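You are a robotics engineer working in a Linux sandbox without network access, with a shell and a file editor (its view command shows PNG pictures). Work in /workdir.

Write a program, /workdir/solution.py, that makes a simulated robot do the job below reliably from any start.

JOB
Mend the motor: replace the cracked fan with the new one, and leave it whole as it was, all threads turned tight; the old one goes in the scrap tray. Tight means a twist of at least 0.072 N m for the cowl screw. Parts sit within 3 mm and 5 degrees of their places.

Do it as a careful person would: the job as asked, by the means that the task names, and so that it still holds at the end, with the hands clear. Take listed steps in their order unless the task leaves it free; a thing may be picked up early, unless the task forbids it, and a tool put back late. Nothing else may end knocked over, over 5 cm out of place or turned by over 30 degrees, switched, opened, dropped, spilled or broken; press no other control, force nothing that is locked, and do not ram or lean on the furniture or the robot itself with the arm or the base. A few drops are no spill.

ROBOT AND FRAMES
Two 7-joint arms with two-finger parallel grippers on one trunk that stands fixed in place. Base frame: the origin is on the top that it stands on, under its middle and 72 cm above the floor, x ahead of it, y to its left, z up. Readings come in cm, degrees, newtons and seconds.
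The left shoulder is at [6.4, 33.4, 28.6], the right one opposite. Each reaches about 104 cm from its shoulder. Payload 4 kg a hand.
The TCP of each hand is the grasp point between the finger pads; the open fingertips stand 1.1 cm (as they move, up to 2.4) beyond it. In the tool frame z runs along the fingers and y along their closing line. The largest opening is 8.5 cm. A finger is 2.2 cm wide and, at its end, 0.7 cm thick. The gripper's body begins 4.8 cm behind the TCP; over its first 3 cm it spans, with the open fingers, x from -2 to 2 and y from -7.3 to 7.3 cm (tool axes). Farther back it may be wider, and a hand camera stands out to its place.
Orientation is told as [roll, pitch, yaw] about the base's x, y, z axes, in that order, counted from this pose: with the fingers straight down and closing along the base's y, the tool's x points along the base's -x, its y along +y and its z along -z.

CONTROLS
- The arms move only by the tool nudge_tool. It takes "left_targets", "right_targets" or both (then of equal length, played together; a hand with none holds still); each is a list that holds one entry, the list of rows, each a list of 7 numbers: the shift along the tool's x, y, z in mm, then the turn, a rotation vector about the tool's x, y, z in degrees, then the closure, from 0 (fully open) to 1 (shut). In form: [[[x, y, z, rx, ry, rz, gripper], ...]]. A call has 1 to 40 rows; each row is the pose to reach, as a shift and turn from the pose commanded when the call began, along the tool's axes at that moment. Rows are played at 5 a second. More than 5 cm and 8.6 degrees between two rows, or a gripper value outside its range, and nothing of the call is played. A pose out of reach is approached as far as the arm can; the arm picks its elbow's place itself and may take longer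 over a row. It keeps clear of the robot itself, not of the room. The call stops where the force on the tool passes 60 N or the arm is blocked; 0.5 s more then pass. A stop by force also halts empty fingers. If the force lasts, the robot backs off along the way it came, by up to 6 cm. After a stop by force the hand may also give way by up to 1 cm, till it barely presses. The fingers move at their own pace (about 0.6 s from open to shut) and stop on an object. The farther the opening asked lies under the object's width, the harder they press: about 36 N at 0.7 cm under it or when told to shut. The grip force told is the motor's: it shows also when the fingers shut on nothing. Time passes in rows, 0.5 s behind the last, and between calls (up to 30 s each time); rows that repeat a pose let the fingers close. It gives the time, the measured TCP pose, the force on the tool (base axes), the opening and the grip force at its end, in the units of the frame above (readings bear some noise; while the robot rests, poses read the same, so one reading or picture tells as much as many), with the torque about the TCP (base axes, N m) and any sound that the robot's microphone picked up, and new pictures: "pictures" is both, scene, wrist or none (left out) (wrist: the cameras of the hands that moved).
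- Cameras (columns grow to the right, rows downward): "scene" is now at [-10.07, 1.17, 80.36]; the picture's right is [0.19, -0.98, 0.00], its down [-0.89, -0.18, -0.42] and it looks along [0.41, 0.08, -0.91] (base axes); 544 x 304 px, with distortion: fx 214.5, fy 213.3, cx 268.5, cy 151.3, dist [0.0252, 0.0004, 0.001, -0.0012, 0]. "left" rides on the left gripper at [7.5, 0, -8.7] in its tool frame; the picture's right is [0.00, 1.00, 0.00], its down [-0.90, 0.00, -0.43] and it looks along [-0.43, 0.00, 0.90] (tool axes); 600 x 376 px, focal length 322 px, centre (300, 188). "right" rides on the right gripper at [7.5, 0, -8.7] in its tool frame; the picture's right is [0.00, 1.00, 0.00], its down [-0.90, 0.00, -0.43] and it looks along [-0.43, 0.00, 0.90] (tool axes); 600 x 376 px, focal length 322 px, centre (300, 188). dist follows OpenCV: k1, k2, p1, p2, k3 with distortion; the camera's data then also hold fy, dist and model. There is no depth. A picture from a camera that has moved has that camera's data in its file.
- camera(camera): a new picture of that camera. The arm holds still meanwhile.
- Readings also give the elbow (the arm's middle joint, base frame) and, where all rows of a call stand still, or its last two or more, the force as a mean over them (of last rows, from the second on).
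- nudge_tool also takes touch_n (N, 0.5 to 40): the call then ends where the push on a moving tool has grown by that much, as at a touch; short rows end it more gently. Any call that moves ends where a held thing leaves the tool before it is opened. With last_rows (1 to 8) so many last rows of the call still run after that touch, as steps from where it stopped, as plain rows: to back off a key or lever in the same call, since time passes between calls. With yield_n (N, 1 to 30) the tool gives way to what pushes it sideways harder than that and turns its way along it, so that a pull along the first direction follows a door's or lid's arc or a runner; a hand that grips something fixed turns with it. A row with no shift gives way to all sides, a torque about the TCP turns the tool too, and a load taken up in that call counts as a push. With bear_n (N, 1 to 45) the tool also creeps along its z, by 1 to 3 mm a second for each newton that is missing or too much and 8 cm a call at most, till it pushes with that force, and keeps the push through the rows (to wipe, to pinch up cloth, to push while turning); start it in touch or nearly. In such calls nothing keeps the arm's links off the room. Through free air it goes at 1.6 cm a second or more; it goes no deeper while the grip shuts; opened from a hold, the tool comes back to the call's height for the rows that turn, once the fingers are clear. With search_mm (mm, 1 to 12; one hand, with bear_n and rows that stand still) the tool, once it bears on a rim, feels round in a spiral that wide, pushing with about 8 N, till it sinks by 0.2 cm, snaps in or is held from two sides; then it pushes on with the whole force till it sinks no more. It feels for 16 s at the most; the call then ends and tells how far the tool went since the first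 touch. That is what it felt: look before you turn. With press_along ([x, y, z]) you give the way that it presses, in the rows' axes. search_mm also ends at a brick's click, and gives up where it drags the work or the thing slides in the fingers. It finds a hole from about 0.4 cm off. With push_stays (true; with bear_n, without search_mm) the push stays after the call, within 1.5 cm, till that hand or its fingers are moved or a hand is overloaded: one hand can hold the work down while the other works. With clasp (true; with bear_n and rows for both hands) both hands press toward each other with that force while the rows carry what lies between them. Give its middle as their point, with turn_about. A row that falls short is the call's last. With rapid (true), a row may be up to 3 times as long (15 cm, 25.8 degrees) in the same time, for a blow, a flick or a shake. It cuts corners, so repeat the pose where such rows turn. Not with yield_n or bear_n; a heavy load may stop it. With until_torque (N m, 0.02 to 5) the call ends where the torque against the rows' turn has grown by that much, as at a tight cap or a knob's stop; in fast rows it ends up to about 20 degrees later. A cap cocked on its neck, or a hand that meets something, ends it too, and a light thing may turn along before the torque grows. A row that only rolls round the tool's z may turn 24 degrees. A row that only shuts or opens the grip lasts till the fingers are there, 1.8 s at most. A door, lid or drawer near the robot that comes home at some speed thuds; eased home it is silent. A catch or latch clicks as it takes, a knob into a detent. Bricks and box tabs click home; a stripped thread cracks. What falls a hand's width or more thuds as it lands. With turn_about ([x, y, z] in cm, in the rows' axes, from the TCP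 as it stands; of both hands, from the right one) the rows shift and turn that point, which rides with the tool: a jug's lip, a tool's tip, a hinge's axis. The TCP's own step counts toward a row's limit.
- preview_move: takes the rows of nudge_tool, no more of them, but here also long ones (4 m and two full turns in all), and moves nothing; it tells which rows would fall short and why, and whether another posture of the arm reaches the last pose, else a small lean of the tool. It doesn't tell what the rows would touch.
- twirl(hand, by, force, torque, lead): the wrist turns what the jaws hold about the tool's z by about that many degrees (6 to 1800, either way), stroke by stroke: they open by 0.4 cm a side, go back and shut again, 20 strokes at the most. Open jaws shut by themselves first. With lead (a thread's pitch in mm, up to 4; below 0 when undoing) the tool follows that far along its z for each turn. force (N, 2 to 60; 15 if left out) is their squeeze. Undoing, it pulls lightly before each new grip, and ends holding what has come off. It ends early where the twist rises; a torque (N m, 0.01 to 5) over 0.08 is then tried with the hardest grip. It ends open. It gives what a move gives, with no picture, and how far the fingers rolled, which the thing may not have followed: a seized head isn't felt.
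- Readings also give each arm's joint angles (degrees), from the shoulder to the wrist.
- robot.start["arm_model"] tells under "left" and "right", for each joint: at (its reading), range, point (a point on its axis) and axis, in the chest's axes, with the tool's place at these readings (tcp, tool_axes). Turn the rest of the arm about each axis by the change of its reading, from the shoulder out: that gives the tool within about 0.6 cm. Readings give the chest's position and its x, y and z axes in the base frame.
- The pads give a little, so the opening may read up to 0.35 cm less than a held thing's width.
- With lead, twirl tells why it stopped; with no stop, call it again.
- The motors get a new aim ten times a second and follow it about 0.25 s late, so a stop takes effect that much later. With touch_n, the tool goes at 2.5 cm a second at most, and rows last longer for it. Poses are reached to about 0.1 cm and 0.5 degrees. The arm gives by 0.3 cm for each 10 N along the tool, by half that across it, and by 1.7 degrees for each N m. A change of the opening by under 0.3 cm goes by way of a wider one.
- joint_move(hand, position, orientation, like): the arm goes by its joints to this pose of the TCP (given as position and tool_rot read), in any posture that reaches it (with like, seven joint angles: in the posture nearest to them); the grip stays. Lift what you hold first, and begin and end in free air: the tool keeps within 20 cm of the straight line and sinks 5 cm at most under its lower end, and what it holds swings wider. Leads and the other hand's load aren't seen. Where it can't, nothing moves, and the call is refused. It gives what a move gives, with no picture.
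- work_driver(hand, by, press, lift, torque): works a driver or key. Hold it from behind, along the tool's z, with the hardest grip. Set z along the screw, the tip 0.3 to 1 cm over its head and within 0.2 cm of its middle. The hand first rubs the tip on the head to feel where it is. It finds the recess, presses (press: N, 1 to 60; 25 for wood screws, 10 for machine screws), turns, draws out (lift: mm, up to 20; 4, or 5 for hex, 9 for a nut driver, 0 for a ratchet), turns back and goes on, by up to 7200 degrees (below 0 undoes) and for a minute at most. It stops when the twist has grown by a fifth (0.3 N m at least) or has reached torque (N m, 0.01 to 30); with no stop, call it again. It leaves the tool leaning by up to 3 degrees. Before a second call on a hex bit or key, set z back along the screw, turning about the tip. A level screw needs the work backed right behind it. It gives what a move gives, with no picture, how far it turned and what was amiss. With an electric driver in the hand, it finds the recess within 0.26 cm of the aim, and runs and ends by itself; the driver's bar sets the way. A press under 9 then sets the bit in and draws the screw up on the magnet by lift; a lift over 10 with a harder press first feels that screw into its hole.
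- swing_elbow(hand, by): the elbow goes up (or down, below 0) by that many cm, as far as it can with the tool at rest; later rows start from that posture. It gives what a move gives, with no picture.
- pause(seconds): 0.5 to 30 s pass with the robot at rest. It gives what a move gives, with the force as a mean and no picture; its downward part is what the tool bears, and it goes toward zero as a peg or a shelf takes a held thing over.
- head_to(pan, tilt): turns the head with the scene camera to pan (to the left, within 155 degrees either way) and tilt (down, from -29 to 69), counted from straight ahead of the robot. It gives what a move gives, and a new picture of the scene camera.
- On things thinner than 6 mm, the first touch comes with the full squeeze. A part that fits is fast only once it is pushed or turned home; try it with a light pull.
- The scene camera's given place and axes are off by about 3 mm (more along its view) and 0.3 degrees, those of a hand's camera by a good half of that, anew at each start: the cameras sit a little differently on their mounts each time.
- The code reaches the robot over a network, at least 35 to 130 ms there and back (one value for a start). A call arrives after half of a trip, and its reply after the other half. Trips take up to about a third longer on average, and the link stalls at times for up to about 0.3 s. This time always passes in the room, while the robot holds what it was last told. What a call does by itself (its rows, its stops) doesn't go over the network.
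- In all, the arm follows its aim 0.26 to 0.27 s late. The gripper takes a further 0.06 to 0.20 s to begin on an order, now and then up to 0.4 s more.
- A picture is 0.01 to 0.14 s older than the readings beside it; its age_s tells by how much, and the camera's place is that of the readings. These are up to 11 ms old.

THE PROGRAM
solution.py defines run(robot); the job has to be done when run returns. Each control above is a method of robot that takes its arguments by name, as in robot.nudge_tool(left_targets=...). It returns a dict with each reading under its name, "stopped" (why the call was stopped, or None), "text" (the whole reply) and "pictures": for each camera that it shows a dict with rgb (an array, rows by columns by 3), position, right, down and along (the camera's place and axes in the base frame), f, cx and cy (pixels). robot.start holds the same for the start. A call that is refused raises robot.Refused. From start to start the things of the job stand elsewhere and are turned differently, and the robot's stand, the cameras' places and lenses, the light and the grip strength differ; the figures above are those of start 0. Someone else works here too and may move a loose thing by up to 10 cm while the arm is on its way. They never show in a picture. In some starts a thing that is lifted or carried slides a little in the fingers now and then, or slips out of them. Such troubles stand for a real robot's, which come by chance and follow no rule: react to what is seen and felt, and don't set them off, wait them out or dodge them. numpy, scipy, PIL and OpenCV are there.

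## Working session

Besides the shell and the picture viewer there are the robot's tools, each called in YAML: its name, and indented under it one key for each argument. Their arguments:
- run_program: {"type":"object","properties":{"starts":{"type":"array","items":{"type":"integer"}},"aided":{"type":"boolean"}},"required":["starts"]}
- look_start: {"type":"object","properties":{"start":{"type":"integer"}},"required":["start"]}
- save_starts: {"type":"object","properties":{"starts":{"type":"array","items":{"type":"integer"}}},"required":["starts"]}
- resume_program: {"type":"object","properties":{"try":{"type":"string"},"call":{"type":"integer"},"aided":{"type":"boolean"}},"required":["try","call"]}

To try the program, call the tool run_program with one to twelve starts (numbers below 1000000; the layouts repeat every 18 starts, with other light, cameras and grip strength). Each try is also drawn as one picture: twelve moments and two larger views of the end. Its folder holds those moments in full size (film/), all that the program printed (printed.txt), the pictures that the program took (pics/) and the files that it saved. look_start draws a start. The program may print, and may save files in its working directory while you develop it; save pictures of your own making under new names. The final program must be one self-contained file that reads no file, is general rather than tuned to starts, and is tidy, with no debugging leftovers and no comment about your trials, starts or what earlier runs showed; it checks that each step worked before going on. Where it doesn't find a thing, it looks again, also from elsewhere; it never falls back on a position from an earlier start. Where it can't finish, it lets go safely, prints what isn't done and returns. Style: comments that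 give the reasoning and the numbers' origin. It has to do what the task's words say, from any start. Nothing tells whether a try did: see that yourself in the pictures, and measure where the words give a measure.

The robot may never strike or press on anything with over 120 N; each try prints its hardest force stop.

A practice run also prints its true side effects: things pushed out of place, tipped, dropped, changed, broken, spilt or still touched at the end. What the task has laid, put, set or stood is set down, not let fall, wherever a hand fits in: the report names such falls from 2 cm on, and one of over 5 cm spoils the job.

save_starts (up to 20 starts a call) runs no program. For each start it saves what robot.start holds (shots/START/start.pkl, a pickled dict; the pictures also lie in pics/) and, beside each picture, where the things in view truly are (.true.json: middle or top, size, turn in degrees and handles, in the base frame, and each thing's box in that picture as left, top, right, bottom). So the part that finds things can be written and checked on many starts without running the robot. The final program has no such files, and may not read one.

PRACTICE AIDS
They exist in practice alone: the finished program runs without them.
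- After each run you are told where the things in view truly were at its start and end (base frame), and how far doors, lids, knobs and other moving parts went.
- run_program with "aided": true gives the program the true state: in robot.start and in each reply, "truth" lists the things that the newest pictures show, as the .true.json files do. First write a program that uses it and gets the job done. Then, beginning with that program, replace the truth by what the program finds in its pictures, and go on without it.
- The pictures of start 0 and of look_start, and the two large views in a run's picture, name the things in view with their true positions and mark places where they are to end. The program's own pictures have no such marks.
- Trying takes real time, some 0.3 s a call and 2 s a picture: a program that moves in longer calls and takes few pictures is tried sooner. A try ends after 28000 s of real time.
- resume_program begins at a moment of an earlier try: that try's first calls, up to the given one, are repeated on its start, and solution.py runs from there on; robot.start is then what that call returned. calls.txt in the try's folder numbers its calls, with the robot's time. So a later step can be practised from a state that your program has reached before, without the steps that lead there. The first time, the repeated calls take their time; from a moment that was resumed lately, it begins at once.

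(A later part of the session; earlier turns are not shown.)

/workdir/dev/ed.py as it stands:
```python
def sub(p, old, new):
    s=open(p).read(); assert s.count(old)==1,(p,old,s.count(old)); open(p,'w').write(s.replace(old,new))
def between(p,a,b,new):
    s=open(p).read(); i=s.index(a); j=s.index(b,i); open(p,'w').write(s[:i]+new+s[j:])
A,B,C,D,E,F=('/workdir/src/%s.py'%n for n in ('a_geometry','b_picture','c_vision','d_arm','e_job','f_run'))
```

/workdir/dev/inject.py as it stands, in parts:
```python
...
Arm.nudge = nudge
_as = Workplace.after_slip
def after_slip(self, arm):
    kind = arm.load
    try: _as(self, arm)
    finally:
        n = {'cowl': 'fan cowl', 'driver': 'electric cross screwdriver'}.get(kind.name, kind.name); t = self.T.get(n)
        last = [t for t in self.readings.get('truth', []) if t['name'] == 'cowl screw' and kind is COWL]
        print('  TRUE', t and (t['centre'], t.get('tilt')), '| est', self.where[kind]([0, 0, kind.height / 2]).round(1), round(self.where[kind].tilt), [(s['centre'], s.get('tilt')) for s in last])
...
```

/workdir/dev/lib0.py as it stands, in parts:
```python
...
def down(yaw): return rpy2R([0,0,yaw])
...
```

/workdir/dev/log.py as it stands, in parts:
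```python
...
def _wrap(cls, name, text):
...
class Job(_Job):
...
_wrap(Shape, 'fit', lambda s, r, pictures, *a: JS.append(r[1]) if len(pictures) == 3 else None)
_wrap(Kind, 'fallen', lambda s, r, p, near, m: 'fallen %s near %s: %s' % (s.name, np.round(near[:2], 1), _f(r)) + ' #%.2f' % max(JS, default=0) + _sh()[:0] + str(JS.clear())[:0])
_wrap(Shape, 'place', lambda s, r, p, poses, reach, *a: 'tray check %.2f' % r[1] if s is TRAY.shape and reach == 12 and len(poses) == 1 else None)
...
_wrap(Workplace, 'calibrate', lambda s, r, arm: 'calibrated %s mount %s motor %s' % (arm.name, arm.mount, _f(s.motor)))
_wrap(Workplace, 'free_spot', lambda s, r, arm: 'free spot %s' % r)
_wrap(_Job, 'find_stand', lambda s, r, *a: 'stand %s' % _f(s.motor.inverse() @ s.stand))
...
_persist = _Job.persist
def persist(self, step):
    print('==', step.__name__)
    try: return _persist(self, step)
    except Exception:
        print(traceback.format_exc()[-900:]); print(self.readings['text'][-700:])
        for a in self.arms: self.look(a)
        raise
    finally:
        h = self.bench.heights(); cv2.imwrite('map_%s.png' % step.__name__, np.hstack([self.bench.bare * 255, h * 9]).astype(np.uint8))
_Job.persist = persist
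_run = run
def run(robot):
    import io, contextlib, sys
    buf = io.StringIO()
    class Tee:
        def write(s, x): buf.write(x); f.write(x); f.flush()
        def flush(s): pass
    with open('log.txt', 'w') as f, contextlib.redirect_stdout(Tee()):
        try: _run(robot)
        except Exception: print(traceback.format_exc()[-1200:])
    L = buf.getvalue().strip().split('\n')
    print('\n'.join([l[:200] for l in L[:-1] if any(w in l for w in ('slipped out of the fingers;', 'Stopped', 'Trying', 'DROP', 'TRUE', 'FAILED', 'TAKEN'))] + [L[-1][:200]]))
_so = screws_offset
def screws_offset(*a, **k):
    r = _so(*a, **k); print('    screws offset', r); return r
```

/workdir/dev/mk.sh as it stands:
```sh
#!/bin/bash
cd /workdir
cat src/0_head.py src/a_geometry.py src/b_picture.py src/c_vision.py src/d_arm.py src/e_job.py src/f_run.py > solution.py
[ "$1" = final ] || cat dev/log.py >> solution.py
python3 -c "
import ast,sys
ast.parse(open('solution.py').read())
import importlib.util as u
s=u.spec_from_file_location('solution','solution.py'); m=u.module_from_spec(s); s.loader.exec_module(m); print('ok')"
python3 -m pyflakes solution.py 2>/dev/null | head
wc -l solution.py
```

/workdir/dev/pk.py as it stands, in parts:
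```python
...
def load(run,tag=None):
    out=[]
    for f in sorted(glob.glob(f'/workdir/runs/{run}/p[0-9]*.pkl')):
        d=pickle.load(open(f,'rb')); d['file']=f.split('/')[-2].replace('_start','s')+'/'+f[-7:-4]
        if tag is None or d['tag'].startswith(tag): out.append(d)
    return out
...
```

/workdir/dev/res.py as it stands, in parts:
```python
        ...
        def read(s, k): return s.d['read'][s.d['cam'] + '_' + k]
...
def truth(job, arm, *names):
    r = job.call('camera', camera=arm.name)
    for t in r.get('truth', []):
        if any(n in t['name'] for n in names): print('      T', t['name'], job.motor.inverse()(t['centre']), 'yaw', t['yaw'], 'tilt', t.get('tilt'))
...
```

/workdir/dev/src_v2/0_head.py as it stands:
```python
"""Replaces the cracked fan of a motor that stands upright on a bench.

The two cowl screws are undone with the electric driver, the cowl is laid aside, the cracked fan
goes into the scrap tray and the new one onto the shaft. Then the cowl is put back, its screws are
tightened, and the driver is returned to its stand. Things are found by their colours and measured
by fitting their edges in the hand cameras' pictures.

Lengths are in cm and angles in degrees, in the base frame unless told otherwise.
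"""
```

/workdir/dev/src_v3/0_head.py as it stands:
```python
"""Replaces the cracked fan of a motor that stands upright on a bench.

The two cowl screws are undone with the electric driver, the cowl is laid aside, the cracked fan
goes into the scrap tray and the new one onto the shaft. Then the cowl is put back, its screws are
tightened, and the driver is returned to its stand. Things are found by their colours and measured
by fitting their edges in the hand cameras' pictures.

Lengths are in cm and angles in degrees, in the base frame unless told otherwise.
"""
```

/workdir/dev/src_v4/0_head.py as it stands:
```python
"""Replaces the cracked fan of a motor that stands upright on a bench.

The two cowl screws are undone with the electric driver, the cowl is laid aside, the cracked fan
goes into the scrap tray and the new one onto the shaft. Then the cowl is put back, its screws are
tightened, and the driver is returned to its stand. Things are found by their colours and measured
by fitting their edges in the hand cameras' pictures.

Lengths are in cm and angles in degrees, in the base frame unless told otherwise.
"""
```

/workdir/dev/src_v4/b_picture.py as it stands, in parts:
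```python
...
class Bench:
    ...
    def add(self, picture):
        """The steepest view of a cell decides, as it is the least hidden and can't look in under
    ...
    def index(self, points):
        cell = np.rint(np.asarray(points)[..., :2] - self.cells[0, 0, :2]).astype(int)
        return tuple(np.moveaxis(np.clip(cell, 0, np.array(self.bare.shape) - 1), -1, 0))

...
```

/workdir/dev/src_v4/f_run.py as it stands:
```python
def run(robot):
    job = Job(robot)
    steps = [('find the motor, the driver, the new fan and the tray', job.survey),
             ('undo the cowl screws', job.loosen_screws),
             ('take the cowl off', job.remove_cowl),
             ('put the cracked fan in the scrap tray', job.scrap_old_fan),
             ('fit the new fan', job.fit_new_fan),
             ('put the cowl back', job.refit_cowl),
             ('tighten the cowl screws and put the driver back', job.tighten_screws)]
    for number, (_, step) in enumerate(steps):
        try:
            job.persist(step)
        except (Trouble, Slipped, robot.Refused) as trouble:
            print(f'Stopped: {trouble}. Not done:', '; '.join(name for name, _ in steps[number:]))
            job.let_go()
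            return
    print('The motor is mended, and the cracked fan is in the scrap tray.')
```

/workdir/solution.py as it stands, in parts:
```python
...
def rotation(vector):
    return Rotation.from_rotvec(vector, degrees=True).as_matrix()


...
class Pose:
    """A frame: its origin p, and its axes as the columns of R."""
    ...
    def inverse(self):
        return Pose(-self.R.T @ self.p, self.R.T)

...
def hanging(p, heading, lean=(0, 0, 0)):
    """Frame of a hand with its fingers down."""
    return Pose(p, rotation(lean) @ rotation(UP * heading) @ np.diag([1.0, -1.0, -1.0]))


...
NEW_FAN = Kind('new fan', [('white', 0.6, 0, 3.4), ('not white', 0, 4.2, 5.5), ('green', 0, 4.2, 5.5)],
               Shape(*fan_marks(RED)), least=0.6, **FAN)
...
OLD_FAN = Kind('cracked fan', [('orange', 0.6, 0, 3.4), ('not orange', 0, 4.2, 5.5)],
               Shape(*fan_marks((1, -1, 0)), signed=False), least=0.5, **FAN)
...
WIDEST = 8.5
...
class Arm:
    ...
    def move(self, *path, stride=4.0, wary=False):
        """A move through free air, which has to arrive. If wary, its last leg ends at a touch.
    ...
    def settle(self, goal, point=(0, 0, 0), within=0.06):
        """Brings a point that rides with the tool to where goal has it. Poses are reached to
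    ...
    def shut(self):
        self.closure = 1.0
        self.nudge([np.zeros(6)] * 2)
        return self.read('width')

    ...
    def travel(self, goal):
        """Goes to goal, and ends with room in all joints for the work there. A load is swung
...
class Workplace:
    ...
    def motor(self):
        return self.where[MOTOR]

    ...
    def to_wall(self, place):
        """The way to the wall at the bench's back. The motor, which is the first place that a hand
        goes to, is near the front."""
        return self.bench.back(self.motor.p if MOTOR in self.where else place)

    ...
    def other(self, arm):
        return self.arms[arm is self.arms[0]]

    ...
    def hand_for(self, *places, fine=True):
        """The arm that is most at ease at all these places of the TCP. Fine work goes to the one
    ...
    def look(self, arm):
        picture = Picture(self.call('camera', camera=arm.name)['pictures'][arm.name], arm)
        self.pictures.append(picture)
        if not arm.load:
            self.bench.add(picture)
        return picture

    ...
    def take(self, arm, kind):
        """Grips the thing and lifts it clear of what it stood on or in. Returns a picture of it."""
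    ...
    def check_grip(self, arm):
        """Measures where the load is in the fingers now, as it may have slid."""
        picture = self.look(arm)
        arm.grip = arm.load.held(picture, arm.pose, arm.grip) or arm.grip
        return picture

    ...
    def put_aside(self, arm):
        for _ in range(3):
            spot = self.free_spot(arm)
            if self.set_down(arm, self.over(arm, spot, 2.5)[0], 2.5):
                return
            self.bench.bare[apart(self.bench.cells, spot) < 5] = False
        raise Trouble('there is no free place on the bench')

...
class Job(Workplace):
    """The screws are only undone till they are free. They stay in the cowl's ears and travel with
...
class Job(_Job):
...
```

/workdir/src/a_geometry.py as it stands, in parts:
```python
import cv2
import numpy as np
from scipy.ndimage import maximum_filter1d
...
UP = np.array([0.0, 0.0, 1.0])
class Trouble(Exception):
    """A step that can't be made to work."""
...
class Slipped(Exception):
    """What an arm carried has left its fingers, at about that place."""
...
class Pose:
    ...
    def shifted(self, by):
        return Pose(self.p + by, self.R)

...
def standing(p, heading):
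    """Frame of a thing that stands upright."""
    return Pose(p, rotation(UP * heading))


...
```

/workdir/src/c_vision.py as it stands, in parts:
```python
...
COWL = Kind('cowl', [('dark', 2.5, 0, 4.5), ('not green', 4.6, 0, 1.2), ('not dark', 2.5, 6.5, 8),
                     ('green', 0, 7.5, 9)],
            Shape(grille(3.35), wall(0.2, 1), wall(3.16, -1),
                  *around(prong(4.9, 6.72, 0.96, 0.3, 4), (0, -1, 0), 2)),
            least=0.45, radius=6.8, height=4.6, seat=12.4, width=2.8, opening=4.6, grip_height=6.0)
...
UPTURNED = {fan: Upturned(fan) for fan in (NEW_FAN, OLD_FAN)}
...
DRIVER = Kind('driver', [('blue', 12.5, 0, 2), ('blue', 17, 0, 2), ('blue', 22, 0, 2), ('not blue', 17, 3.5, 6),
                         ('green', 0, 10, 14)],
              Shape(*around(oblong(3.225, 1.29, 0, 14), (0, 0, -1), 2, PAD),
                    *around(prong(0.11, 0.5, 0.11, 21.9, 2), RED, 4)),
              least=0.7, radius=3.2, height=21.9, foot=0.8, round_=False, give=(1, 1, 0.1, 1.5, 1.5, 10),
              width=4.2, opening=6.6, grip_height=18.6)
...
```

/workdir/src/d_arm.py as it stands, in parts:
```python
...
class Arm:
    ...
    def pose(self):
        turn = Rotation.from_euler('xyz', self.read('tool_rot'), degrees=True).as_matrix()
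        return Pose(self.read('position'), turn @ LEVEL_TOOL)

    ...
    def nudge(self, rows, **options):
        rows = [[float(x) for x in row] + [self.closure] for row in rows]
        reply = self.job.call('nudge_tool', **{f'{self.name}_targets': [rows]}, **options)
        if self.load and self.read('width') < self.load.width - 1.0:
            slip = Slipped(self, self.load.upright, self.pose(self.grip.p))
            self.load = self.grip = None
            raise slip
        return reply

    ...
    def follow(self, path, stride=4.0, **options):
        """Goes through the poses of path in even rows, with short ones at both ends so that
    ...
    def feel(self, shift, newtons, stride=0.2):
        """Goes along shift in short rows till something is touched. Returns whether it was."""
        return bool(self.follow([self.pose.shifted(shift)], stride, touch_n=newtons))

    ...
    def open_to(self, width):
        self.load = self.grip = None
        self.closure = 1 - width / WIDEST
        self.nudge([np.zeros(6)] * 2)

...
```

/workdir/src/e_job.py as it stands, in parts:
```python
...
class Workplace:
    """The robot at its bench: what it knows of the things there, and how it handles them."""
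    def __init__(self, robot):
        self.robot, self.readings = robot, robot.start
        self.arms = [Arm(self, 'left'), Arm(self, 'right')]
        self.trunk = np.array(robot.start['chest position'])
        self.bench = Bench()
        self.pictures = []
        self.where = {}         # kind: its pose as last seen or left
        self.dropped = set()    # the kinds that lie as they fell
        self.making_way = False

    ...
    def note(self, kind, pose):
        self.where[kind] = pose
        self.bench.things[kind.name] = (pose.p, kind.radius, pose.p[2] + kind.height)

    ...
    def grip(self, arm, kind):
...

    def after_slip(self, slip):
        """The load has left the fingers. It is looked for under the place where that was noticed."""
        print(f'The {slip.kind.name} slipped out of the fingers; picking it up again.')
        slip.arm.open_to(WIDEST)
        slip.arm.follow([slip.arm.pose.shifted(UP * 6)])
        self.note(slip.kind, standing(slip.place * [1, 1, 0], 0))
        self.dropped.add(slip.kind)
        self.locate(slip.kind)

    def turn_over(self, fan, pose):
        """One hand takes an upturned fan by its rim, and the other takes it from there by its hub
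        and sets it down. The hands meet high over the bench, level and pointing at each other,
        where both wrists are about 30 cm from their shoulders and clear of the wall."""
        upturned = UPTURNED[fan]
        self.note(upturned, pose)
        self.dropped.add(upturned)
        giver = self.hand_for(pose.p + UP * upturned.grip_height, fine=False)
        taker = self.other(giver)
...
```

```bash
cd /workdir; cat > dev/p.py <<'E'
from ed import *
between(E, '''    def after_slip(self, slip):''', '''    def turn_over(''', '''    def lose(self, arm, kind, place):
        """The load has left the fingers over place. It has to be looked for, and may lie anyhow."""
        arm.open_to(kind.opening)
        self.note(kind, standing(place * [1, 1, 0], 0))
        self.dropped.add(kind)
        self.lost = kind

''')
sub(E, '''        self.dropped = set()    # the kinds that lie as they fell
''', '''        self.dropped = set()    # the kinds that lie as they fell ...
        self.lost = None        # ... and the one that hasn't been seen since
''')
s=open(E).read(); i=s.index('    def persist(self, step):')
open(E,'w').write(s[:i]+'''    def persist(self, step):
        """Begins a step anew after each slip, and once after any other trouble."""
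        second_chance = True
        for attempt in range(7):
            try:
                if attempt:
                    self.let_go()
                if self.lost:
                    self.locate(self.lost)
                    self.lost = None
                return step()
            except Slipped as slip:
                print(f'Looking for it, as {slip}.')
                self.lose(slip.arm, slip.kind, slip.place)
            except (Trouble, self.robot.Refused) as trouble:
                if not second_chance:
                    raise
                print(f'Trying again, as {trouble}.')
                second_chance = False
        raise Trouble('the part keeps slipping out of the fingers')

    def let_go(self):
        """Puts away what a hand still holds, and draws the hands up. Failing that, the load is
        let go where it touches down."""
        for arm in self.arms:
            try:
                if arm.load:
                    arm.follow([arm.pose.shifted(UP * 5)], 1.0)
                    (self.stow_driver if arm.load is DRIVER else self.put_aside)(arm)
            except (Trouble, self.robot.Refused):
                if arm.load:
                    arm.feel(-UP * (arm.pose(arm.grip.p)[2] + 0.5), 4.0, 0.5)
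                    kind, place = arm.load.upright, arm.pose(arm.grip.p)
                    arm.open_to(arm.load.opening)
                    self.lose(arm, kind, place)
            arm.follow([arm.pose.shifted(UP * np.clip(35 - arm.pose.p[2], 0, 12))], 2.0)
''')
sub(E, '''        """The load has left the fingers over place. It has to be looked for, and may lie anyhow."""
        arm.open_to(kind.opening)
        self.note(kind, standing(place * [1, 1, 0], 0))
        self.dropped.add(kind)
        self.lost = kind
''', '''        """The load has left the fingers over place. It has to be looked for, and may lie anyhow."""
        arm.open_to(kind.opening)
        self.lost = kind.upright
        self.dropped.add(self.lost)
        self.note(self.lost, standing(place * [1, 1, 0], 0))
''')
sub(E, '''                    kind, place = arm.load.upright, arm.pose(arm.grip.p)
                    arm.open_to(arm.load.opening)
                    self.lose(arm, kind, place)
''', '''                    self.lose(arm, arm.load, arm.pose(arm.grip.p))
''')
sub(D, "Slipped(self, self.load.upright, self.pose(self.grip.p))", "Slipped(self, self.load, self.pose(self.grip.p))")
sub(E, "print(f'Looking for it, as {slip}.')", "print(f'Starting over, as {slip}.')")
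sub(F, '''        except (Trouble, Slipped, robot.Refused) as trouble:''', '''        except (Trouble, robot.Refused) as trouble:''')
sub(F, '''            job.let_go()
''', '''            with suppress(Slipped, robot.Refused):
                job.let_go()
''')
sub('/workdir/src/0_head.py', 'import cv2\n', 'from contextlib import suppress\n\nimport cv2\n')
sub('/workdir/src/0_head.py', '''The two cowl screws are undone with the electric driver, the cowl is laid aside, the cracked fan
goes into the scrap tray and the new one onto the shaft. Then the cowl is put back, its screws are
tightened, and the driver is returned to its stand. Things are found by their colours and measured
by fitting their edges in the hand cameras' pictures.
''', '''The two cowl screws are undone with the electric driver, and the cowl is hung over the driver in its
stand, with the screws still in its ears. The cracked fan goes into the scrap tray and the new one
onto the shaft. Then the cowl is put back, its screws are tightened, and the driver is returned.
Things are found by their colours and measured by fitting their edges in the hand cameras' pictures.
''')
# dev tools
sub('/workdir/dev/log.py', "_wrap(Kind, 'fallen', lambda s, r, p, near, m: 'fallen %s near %s: %s' % (s.name,", "_wrap(Kind, 'fallen', lambda s, r, p, near, *m: 'fallen %s near %s: %s' % (s.name + '*' * (s.upright is not s),")
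sub('/workdir/dev/log.py', "'slipped out of the fingers;'", "'Starting over'")
sub('/workdir/dev/log.py', "_wrap(Workplace, 'free_spot'", "_wrap(Upturned, 'fallen', lambda s, r, *a: 'upturned: %s' % bool(r))\n_wrap(Workplace, 'free_spot'")
s=open('/workdir/dev/inject.py').read(); i=s.index('_as = Workplace.after_slip')
open('/workdir/dev/inject.py','w').write(s[:i]+'''_as = Workplace.locate
def locate(self, kind, arm=None):
    try: _as(self, kind, arm)
    finally:
        n = {'cowl': 'fan cowl', 'driver': 'electric cross screwdriver'}.get(kind.name, kind.name); t = self.T.get(n)
        last = [t for t in self.readings.get('truth', []) if t['name'] == 'cowl screw' and kind is COWL]
        if kind is self.lost: print('  TRUE', t and (t['centre'], t.get('tilt')), '| est', self.where[kind]([0, 0, kind.height / 2]).round(1), round(self.where[kind].tilt), [(s['centre'], s.get('tilt')) for s in last])
Workplace.locate = locate
''')
E
python3 dev/p.py && dev/mk.sh; cat dev/mkres.sh dev/res.py; grep -n "camera\|head_to" runs/052_start236/calls.txt | sed -n 20,26p | cut -c1-120; sed -n 55,66p runs/052_start236/log.txt | cut -c1-160
```

```text
#!/bin/bash
# mkres.sh RUN PICTURE snippet.py
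cd /workdir; dev/mk.sh >/dev/null; cat dev/res.py >> solution.py
echo "FOLDER, NUMBER = '/workdir/runs/$1', $2" >> solution.py; cat $3 >> solution.py
python3 -c "import ast; ast.parse(open('solution.py').read())"
grep -E "camera|head_to" runs/$1/calls.txt | sed -n "$2p"


def restore(robot, folder, n):
    job = Job(robot); job.n = 100
    kinds = {k.name: k for k in (MOTOR, COWL, NEW_FAN, OLD_FAN, DRIVER, TRAY)}
    arms = {a.name: a for a in job.arms}
    class A:
        def __init__(s, d): s.d = d; s.mount = d['mount']
        def read(s, k): return s.d['read'][s.d['cam'] + '_' + k]
    for i in range(1, n + 1):
        d = pickle.load(open('%s/p%03d.pkl' % (folder, i), 'rb'))
        if not d['load']: job.bench.add(Picture(d['data'], None if d['cam'] == 'scene' else A(d)))
        if d['cam'] != 'scene' and np.any(d['mount']): arms[d['cam']].mount = d['mount']; arms[d['cam']].calibrated = True
    for name, (p, R) in d['where'].items():
        if name in kinds: job.note(kinds[name], Pose(p, R))
    for side in (1, -1): job.bench.things[f'box {side}'] = (job.motor([0, 7 * side, 0]), 5.0, 13.0)
    arm = arms[d['cam']]
    job.stand = standing(job.where[DRIVER].p * [1, 1, 0] + UP * 0.8, job.where[DRIVER].heading)
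    job.bench.things['stand'] = (job.stand.p, 6.2, STAND_TOP)
    for a in job.arms: a.closure = 1 - a.read('width') / WIDEST if a.read('width') < 8.4 else 0.0
    if d['load']:
        arm.load, arm.grip, arm.closure = kinds[d['load']], Pose(*d['grip']), 1.0
        job.bench.things.pop(d['load'], None)
        job.check_grip(arm)
    return job, arm
def truth(job, arm, *names):
    r = job.call('camera', camera=arm.name)
    for t in r.get('truth', []):
        if any(n in t['name'] for n in names): print('      T', t['name'], job.motor.inverse()(t['centre']), 'yaw', t['yaw'], 'tilt', t.get('tilt'))
def _run(robot):
    job, arm = restore(robot, FOLDER, NUMBER)
    snippet(job, arm)
83:83 191.8 s camera
85:85 196.1 s camera
97:97 210.7 s camera
103:103 218.8 s camera
105:105 222.9 s camera
108:108 229.7 s camera
110:110 259.9 s camera
 21 196s l approach<grip<take<scrap_old_fan [44.6 18.9 21.6] q [ 10  20 -14 100   5  60   2]
    on_motor cracked fan: [-0.01 -0.01 13.01] h-0.1 l[-0.2  -0.31] #0.86
    shut 2.37
 22 211s l check_grip<take<scrap_old_fan [44.6 19.2 21.6] q [  9  20 -14 100   5  60   2]
    held cracked fan: [-0.02 -0.    0.1 ] h0.0 l[-0.57  0.6 ] #0.84
    !! nudge_tool ['heard: thud']
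DROP cracked fan from [34.5 17.1 19.4] rel motor [-8.5  5.7 19.4]
The cracked fan slipped out of the fingers; picking it up again.
 23 219s l look_down<locate<after_slip<after_slip [34.7 17.1 28. ] q [ 13   6 -17 106   2  69  -2]
 24 223s l look_down<locate<after_slip<after_slip [34.5 17.1 31.5] q [ 17   3 -13 102   1  75 -81]
 25 230s l look_down<locate<after_slip<after_slip [34.5 17.1 31.4] q [ 10   4 -20 102   1  74  79]
    fallen cracked fan near [34.5 17.1]: None #0.42 (26.3s)Traceback (most recent call last):
  File "/workdir/dev/p.py", line 75, in <module>
    sub('/workdir/src/0_head.py', 'import cv2\n', 'from contextlib import suppress\n\nimport cv2\n')
    ~~~^^^^^^^^^^^^^^^^^^^^^^^^^^^^^^^^^^^^^^^^^^^^^^^^^^^^^^^^^^^^^^^^^^^^^^^^^^^^^^^^^^^^^^^^^^^^^
  File "/workdir/dev/ed.py", line 2, in sub
    s=open(p).read(); assert s.count(old)==1,(p,old,s.count(old)); open(p,'w').write(s.replace(old,new))
                             ^^^^^^^^^^^^^^^
AssertionError: ('/workdir/src/0_head.py', 'import cv2\n', 0)
```

```bash
cd /workdir; python3 - <<'E'
s=open('dev/p.py').read()
i=s.index("sub('/workdir/src/0_head.py', 'import cv2")
open('dev/p.py','w').write("from ed import *\n"+s[i:].replace("sub('/workdir/src/0_head.py', 'import cv2","sub(A, 'import cv2",1))
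E
python3 dev/p.py && dev/mk.sh; head -18 solution.py; cat > dev/s12.py <<'E'
def snippet(job, arm):
    kind = OLD_FAN if FOLDER[-3:] not in ('227', '230') else NEW_FAN
    job.lose(arm, kind, arm.pose.p)
    job.persist(job.scrap_old_fan if kind is OLD_FAN else job.fit_new_fan)
    truth(job, arm, 'fan')
E
dev/mkres.sh 052_start236 23 dev/s12.py
```

```text
ok
1765 solution.py
"""Replaces the cracked fan of a motor that stands upright on a bench.

The two cowl screws are undone with the electric driver, and the cowl is hung over the driver in its
stand, with the screws still in its ears. The cracked fan goes into the scrap tray and the new one
onto the shaft. Then the cowl is put back, its screws are tightened, and the driver is returned.
Things are found by their colours and measured by fitting their edges in the hand cameras' pictures.

Lengths are in cm and angles in degrees, in the base frame unless told otherwise.
"""
from contextlib import suppress

import cv2
import numpy as np
from scipy.ndimage import maximum_filter1d
from scipy.optimize import least_squares
from scipy.spatial.transform import Rotation

# ------------------------------------------------------------------------------------ geometry
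103 218.8 s camera
```

resume_program:
  try: "052_start236"
  call: 103
  aided: true

```text
start 236: the program ran to its end; ended at 268 s after 28 calls; force stops 0; side effects: none; picture: runs/054_start236/film.png
truly, at the start (base frame, cm): new fan middle [29.5, 10.0, 1.1], turned 110.0 degrees; fan cowl middle [44.5, 19.1, 14.7], turned 45.0 degrees; cowl screw middle [40.4, 15.0, 12.5], turned 45.0 degrees; cowl screw middle [48.6, 23.2, 12.5], turned 45.0 degrees; cracked fan middle [44.5, 19.1, 14.0], turned 45.0 degrees; scrap tray top [11.9, 12.6, 0.4], turned -40.0 degrees; electric cross screwdriver middle [58.6, 43.2, 15.9], turned 45.0 degrees; way bar (green end pushed in: it drives in; red: o middle [58.3, 43.6, 10.8], slid to -0.5 (shut -0.5, open 0.5); leaflet middle [30.4, 51.1, 13.3], turned 22.0 degrees
truly, at the end (base frame, cm): new fan middle [29.4, 10.0, 1.1], turned 110.0 degrees; fan cowl middle [58.3, 43.4, 21.9], turned 105.0 degrees; cracked fan middle [12.1, 12.7, 1.5], turned 73.0 degrees; scrap tray top [11.9, 12.6, 0.4], turned -40.0 degrees; scrap tray middle [11.9, 12.6, 2.0], turned 50.0 degrees; leaflet middle [30.4, 51.1, 13.3], turned 22.0 degrees
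truly, parts that move: way bar (green end pushed in: it drives in; red: o slides from -5 (shut) to 5 (open) mm: -5 at the start, -5 to -5 on the way, -5 at the end
      T cracked fan [-27.49  18.49   1.5 ] yaw 73.0 tilt 0
```

```bash
cd /workdir; cut -c1-200 runs/054_start236/log.txt
```

```text
== scrap_old_fan
101 220s l look_down<locate<snippet [34.8 17.1 31.3] q [ 13   4 -17 102   1  74  -1]
102 224s l look_down<locate<snippet [34.6 17.  28.1] q [ 18   6 -12 106   1  69 -81]
103 231s l look_down<locate<snippet [34.6 17.  28. ] q [  8   6 -24 106   2  68  78]
    fallen cracked fan* near [34.6 17.1]: [28.25 14.27 -1.22] h8.8 l[-11.38  -1.38] #0.77 (3.1s)
    upturned: False (3.1s)
    fallen cracked fan near [34.6 17.1]: [28.2  14.65  0.77] h88.3 l[-11.1   -2.24] #0.95 (2.7s)
104 246s l approach<grip<take<scrap_old_fan<snippet [28.  15.4  9.4] q [ 23  21 -19 133  14  28   2]
    shut 2.44
105 254s l check_grip<take<scrap_old_fan<snippet [28.  15.9  9.5] q [ 22  20 -19 134  14  28   3]
    held cracked fan: [ 0.06 -0.16  0.09] h0.9 l[-0.27  0.02] #0.92,0.72
106 258s l check_grip<bring<over<scrap_old_fan<snippet [12.  12.2  9.4] q [ 56  23 -28 134  20  39 -30]
    held cracked fan: [ 0.01  0.03 -0.01] h0.6 l[0.28 0.24] #0.77
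    tray check 0.88
    stop: stopped in row 7 (left hand): the force on the tool changed by as much as was asked; the c [12.01 12.59  4.23] [-0.8  0.7  0.5]
107 268s l scrap_old_fan<snippet [12.  12.6 10.4] q [ 54  21 -29 134  18  41 -28]
108 268s l truth<snippet [12.  12.6 10.4] q [ 54  21 -29 134  18  41 -28]
      T new fan [-17.18   4.34   1.1 ] yaw 110.0 tilt 0
      T fan cowl [26.87  7.47 21.9 ] yaw 105.0 tilt 2
      T cracked fan [-27.49  18.49   1.5 ] yaw 73.0 tilt 0
```

```bash
cd /workdir; cat > dev/flip.py <<'E'

# dev only: lays the new fan upside down (by the hand-over in reverse), then recovers
def upturn(job, fan, near_motor):
    up = UPTURNED[fan]
    giver = job.hand_for(job.where[fan].p + UP * 3, fine=False); taker = job.other(giver)
    job.take(giver, fan)
    middle = np.array([30.0, -15.0 * job.to_wall(job.motor.p)[1], 45.0]); side = np.sign(giver.shoulder[1])
    waiting = {giver: hanging(middle + [0, 16 * side, 0], 0), taker: hanging(middle - [0, 16 * side, 0], 0)}
    for arm, place in waiting.items(): arm.travel(place)
    giver.move(hanging(middle + [0, 2 * side, 0], 0, [-90 * side, 0, 0]), stride=3.0)
    job.check_grip(giver)
    offered = giver.pose @ giver.grip @ Pose(UP * fan.height, rotation([180, 0, 0]))
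    grasp = max((offered @ hanging(UP * up.grip_height, h) for h in range(0, 360, 18)), key=lambda hand: hand.R[0, 0])
    taker.closure = 0.0
    taker.move(grasp @ Pose([0, 0, -4])); taker.settle(grasp @ Pose([0, 0, -3]))
    taker.feel(grasp.p - taker.pose.p, 4.0, 0.5)
    taker.shut(); giver.open_to(WIDEST)
    taker.load, taker.grip = up, taker.pose.inverse() @ offered
    for arm in (giver, taker): arm.move(arm.pose @ Pose([0, 0, -4]), waiting[arm], stride=3.0)
    job.check_grip(taker)
    job.put_aside(taker)
    job.lose(taker, fan, job.where[up].p + [3, 2, 0])
def show_truth(job, text):
    t = job.T['new fan']; print('TRUE', text, t['centre'], t.get('tilt'))
def _run(robot):
    job = Job(robot)
    job.persist(job.survey)
    upturn(job, NEW_FAN, False); job.look(job.arms[0]); job.look(job.arms[1]); show_truth(job, 'upturned')
    def after(): job.look(job.arms[0]); job.look(job.arms[1]); show_truth(job, 'after %s' % job.where[NEW_FAN].p)
    job.persist(after)
E
dev/mk.sh; cat dev/flip.py >> solution.py
```

```text
ok
1765 solution.py
```

run_program:
  starts: [252,253,256]
  aided: true

```text
start 252: the program ran to its end; ended at 246 s after 108 calls; force stops 0; side effects: none; picture: runs/055_start252/film.png
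truly, at the start (base frame, cm): new fan middle [25.9, 0.1, 1.1], turned -24.0 degrees; fan cowl middle [37.5, 12.0, 14.7], turned 45.0 degrees; cowl screw middle [33.4, 7.9, 12.5], turned 45.0 degrees; cowl screw middle [41.6, 16.1, 12.5], turned 45.0 degrees; cracked fan middle [37.5, 12.0, 14.0], turned 45.0 degrees; scrap tray top [10.1, 13.0, 0.4], turned -26.0 degrees; electric cross screwdriver middle [51.5, 36.1, 15.9], turned 45.0 degrees; way bar (green end pushed in: it drives in; red: o middle [51.2, 36.5, 10.8], slid to -0.5 (shut -0.5, open 0.5); leaflet middle [34.5, 47.5, 13.3], turned 34.0 degrees
truly, at the end (base frame, cm): new fan middle [25.0, -1.4, 1.1], turned 30.0 degrees; fan cowl middle [37.5, 12.0, 14.7], turned 45.0 degrees; cowl screw middle [41.6, 16.1, 12.5], turned 45.0 degrees; cracked fan middle [37.5, 12.0, 14.0], turned 45.0 degrees; scrap tray top [10.1, 13.0, 0.4], turned -26.0 degrees; scrap tray middle [10.1, 13.0, 2.0], turned 64.0 degrees; leaflet middle [34.5, 47.5, 13.3], turned 34.0 degrees; electric cross screwdriver middle [51.5, 36.1, 15.9], turned 45.0 degrees
truly, parts that move: way bar (green end pushed in: it drives in; red: o slides from -5 (shut) to 5 (open) mm: -5 at the start, -5 to -5 on the way, -5 at the end; electric cross screwdriver shaft turns from 0 (shut) to 360 (open) degrees: -0 at the start, -0 to -0 on the way, -0 at the end
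TRUE upturned [26.8, -8.2, 1.1] 180
TRUE after [24.99 -1.1   0.  ] [25.0, -1.4, 1.1] 0

start 253: the program ran to its end; ended at 236 s after 103 calls; force stops 0; side effects: none; picture: runs/055_start253/film.png
truly, at the start (base frame, cm): new fan middle [40.1, 57.3, 1.1], turned 104.0 degrees; fan cowl middle [26.2, 44.5, 14.7], turned -135.0 degrees; cowl screw middle [30.3, 48.6, 12.5], turned -135.0 degrees; cracked fan middle [26.2, 44.5, 14.0], turned -135.0 degrees; scrap tray top [60.6, 42.3, 0.4], turned 131.0 degrees; leaflet middle [43.3, 2.2, 13.3], turned -146.0 degrees; electric cross screwdriver middle [12.1, 20.4, 15.9], turned -135.0 degrees; scrap tray middle [60.6, 42.3, 2.0], turned -139.0 degrees
truly, at the end (base frame, cm): new fan middle [39.1, 56.9, 1.1], turned 105.0 degrees; fan cowl middle [26.2, 44.5, 14.7], turned -135.0 degrees; cracked fan middle [26.2, 44.5, 14.0], turned -135.0 degrees; scrap tray top [60.6, 42.3, 0.4], turned 131.0 degrees; scrap tray middle [60.6, 42.3, 2.0], turned -139.0 degrees; leaflet middle [43.3, 2.2, 13.3], turned -146.0 degrees; electric cross screwdriver middle [12.1, 20.4, 15.9], turned -135.0 degrees
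truly, parts that move: way bar (green end pushed in: it drives in; red: o slides from -5 (shut) to 5 (open) mm: -5 at the start, -5 to -5 on the way, -5 at the end; electric cross screwdriver shaft turns from 0 (shut) to 360 (open) degrees: -0 at the start, -0 to -0 on the way, -0 at the end
TRUE upturned [26.8, 23.9, 1.1] 180
TRUE after [39.11 56.96  0.  ] [39.1, 56.9, 1.1] 0

start 256: the program ran to its end; ended at 246 s after 109 calls; force stops 0; side effects: none; picture: runs/055_start256/film.png
truly, at the start (base frame, cm): new fan middle [42.3, -13.2, 1.1], turned 28.0 degrees; fan cowl middle [23.3, 2.1, 14.7], turned 135.0 degrees; cowl screw middle [27.4, -2.0, 12.5], turned 135.0 degrees; cracked fan middle [23.3, 2.1, 14.0], turned 135.0 degrees; scrap tray top [16.4, -22.9, 0.4], turned 48.0 degrees; scrap tray middle [16.4, -22.9, 2.0], turned 138.0 degrees
truly, at the end (base frame, cm): new fan middle [32.8, -13.0, 1.1], turned 15.0 degrees; fan cowl middle [23.3, 2.1, 14.7], turned 135.0 degrees; cowl screw middle [27.4, -2.0, 12.5], turned 135.0 degrees; cowl screw middle [19.2, 6.2, 12.5], turned 135.0 degrees; cracked fan middle [23.3, 2.1, 14.0], turned 135.0 degrees; scrap tray top [16.4, -22.9, 0.4], turned 48.0 degrees; scrap tray middle [16.4, -22.9, 2.0], turned 138.0 degrees; electric cross screwdriver middle [-0.8, 16.2, 15.9], turned 135.0 degrees; way bar (green end pushed in: it drives in; red: o middle [-1.1, 15.9, 10.8], slid to -0.5 (shut -0.5, open 0.5)
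truly, parts that move: electric cross screwdriver shaft turns from 0 (shut) to 360 (open) degrees: -0 at the start, -0 to -0 on the way, -0 at the end; way bar (green end pushed in: it drives in; red: o slides from -5 (shut) to 5 (open) mm: -5 at the start, -5 to -5 on the way, -5 at the end
TRUE upturned [37.9, -8.1, 1.1] 180
TRUE after [ 32.95 -12.93  -0.  ] [32.8, -13.0, 1.1] 0
```

```bash
cd /workdir; for r in 252 253 256; do sed -n '/== after/,$p' runs/055_start$r/log.txt | cut -c1-190; echo; done
```

```text
== after
 19 159s l look_down<locate [29.8 -6.  28. ] q [ 47  23 -16  84   6  75  -6]
 20 163s l look_down<locate [30.1 -5.9 28. ] q [ 58  22   0  85   0  74 -80]
 21 170s l look_down<locate [30.  -5.9 28. ] q [ 35  25 -35  84  15  75  67]
    fallen new fan* near [30.  -5.9]: [26.87 -8.21  0.22] h16.9 l[0.03 0.91] #1.00 (3.6s)
    upturned: True (3.6s)
 22 177s l approach<grip<take<turn_over<locate [26.9 -8.2  8.1] q [ 56  38 -10 100   8  44 -15]
    shut 7.21
 23 188s l check_grip<take<turn_over<locate [26.9 -8.3  7.8] q [ 57  38 -10 101   9  42 -15]
    held new fan: [0.17 0.05 0.03] h-0.7 l[ 0.37 -2.01] #1.00,0.91
 24 199s l check_grip<turn_over<locate [30.1 -8.6 45.2] q [  43   10   22  133 -109   80   53]
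    held new fan: [-0.15  0.08 -0.16] h4.7 l[-1.91  0.23] #0.62,0.81
    shut 2.40
 25 222s r check_grip<turn_over<locate [ 30.1 -26.7  45. ] q [  7  -8  -6  87  -1 101 -13]
    held new fan: [0.14 0.28 0.07] h1.6 l[ 0.8 -0.8] #0.79
    free spot [25. -1.  0.]
 26 237s r check_grip<bring<over<put_aside<turn_over<locate [25.2 -1.4  6. ] q [ 38  36 -28 118  29  34  13]
    held new fan: [ 0.02  0.05 -0.01] h0.3 l[0.06 0.08] #0.71,0.71
    stop: stopped in row 7 (right hand): the force on the tool changed by as much as was asked; the  [25.07 -1.44  3.67] [ 1.3 -0.3  1. ]
 27 246s l after [23.5 53.8 42.2] q [ 25 -16  55  92  13  97 -19]
 28 246s r after [24.9 -1.4  9.7] q [ 36  31 -32 117  25  40  16]
TRUE after [24.99 -1.1   0.  ] [25.0, -1.4, 1.1] 0

== after
 18 144s r look_down<locate [30.2 26.  28. ] q [66 51 -6 32  4 97 -1]
 19 148s r look_down<locate [30.  26.  27.9] q [ 63  51 -18  33  14  97  75]
 20 154s r look_down<locate [30.  25.9 28.1] q [ 70  50   7  34  -5  96 -78]
    fallen new fan* near [30. 26.]: [26.66 23.86 -0.49] h134.4 l[-3.34  2.92] #0.78 (9.5s)
    upturned: True (9.5s)
 21 167s r approach<grip<take<turn_over<locate [26.8 24.2  7. ] q [ 68  57  -2  60   0  68 -43]
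    shut 7.16
 22 181s r check_grip<take<turn_over<locate [27.1 24.   7.9] q [ 69  53  -2  66   2  61 -43]
    held new fan: [ 0.07 -0.12  0.07] h-0.3 l[-0.63 -1.12] #1.00,0.93
 23 195s r check_grip<turn_over<locate [30.   8.7 45.1] q [  46   10   25  134 -110   80   54]
    held new fan: [ 0.03  0.17 -0.17] h-0.1 l[ 0.23 -0.47] #0.65,0.70
    shut 2.43
 24 217s l check_grip<turn_over<locate [30.1 26.6 45. ] q [ 16  -8   1  88   0 100 -15]
    held new fan: [ 0.01 -0.03  0.03] h0.6 l[0.15 0.28] #0.78
    free spot [39. 57.  0.]
 25 228s l check_grip<bring<over<put_aside<turn_over<locate [39.  57.   6.2] q [-23  35  19 113 -20  35  23]
    held new fan: [ 0.04 -0.04 -0.05] h-0.1 l[-0.1  -0.57] #0.84
    stop: stopped in row 7 (left hand): the force on the tool changed by as much as was asked; the c [39.23 56.98  3.86] [ 0.6  0.5 -0.6]
 26 236s l after [39.1 57.1  9.9] q [-21  30  21 112 -17  41  20]
 27 236s r after [30.  -5.4 45.1] q [ 50   8   2  72   0 100 -48]
TRUE after [39.11 56.96  0.  ] [39.1, 56.9, 1.1] 0

== after
 18 162s l look_down<locate [41.1 -6.  28. ] q [ 40  32 -14  69   8  80  -5]
 19 166s l look_down<locate [40.9 -5.9 28. ] q [ 50  30   4  71  -2  79 -78]
 20 172s l look_down<locate [41.2 -6.  28. ] q [ 31  35 -33  69  18  82  67]
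    fallen new fan* near [41. -6.]: [37.88 -8.07  0.09] h150.4 l[0.32 2.1 ] #1.00 (4.1s)
    upturned: True (4.1s)
 21 183s l approach<grip<take<turn_over<locate [38.  -8.1  7.9] q [ 45  44 -11  87   8  52 -10]
    shut 7.20
 22 192s l check_grip<take<turn_over<locate [38.1 -8.2  7.9] q [ 46  44 -10  88   9  50 -11]
    held new fan: [-0.03  0.06  0.1 ] h0.0 l[1.56 0.29] #1.00,0.94
 23 208s l check_grip<turn_over<locate [30.1 12.6 45. ] q [  7  10  36 134 -70 111  58]
    held new fan: [ 0.21 -0.03 -0.25] h-2.9 l[-0.35 -0.59] #0.96
    shut 2.40
 24 228s r check_grip<turn_over<locate [30.  -5.3 45.1] q [  6  15 -59  70  13 102 -62]
    held new fan: [-0.04 -0.04 -0.17] h1.8 l[-0.04 -0.38] #0.84
    free spot [ 33. -13.   0.]
 25 236s r check_grip<bring<over<put_aside<turn_over<locate [ 32.8 -13.2   6.4] q [  4  37 -46 125  47  36 -52]
    held new fan: [-0.06  0.04 -0.  ] h-0.1 l[-0.24  0.11] #0.90
    stop: stopped in row 9 (right hand): the force on the tool changed by as much as was asked; the  [ 32.86 -12.98   3.84] [-0.6  0.9  0.1]
 26 246s l after [30.  26.6 45. ] q [ 17  -8   2  88   0 100 -15]
 27 246s r after [ 32.8 -13.    9.8] q [  0  34 -51 123  40  42 -46]
TRUE after [ 32.95 -12.93  -0.  ] [32.8, -13.0, 1.1] 0
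```

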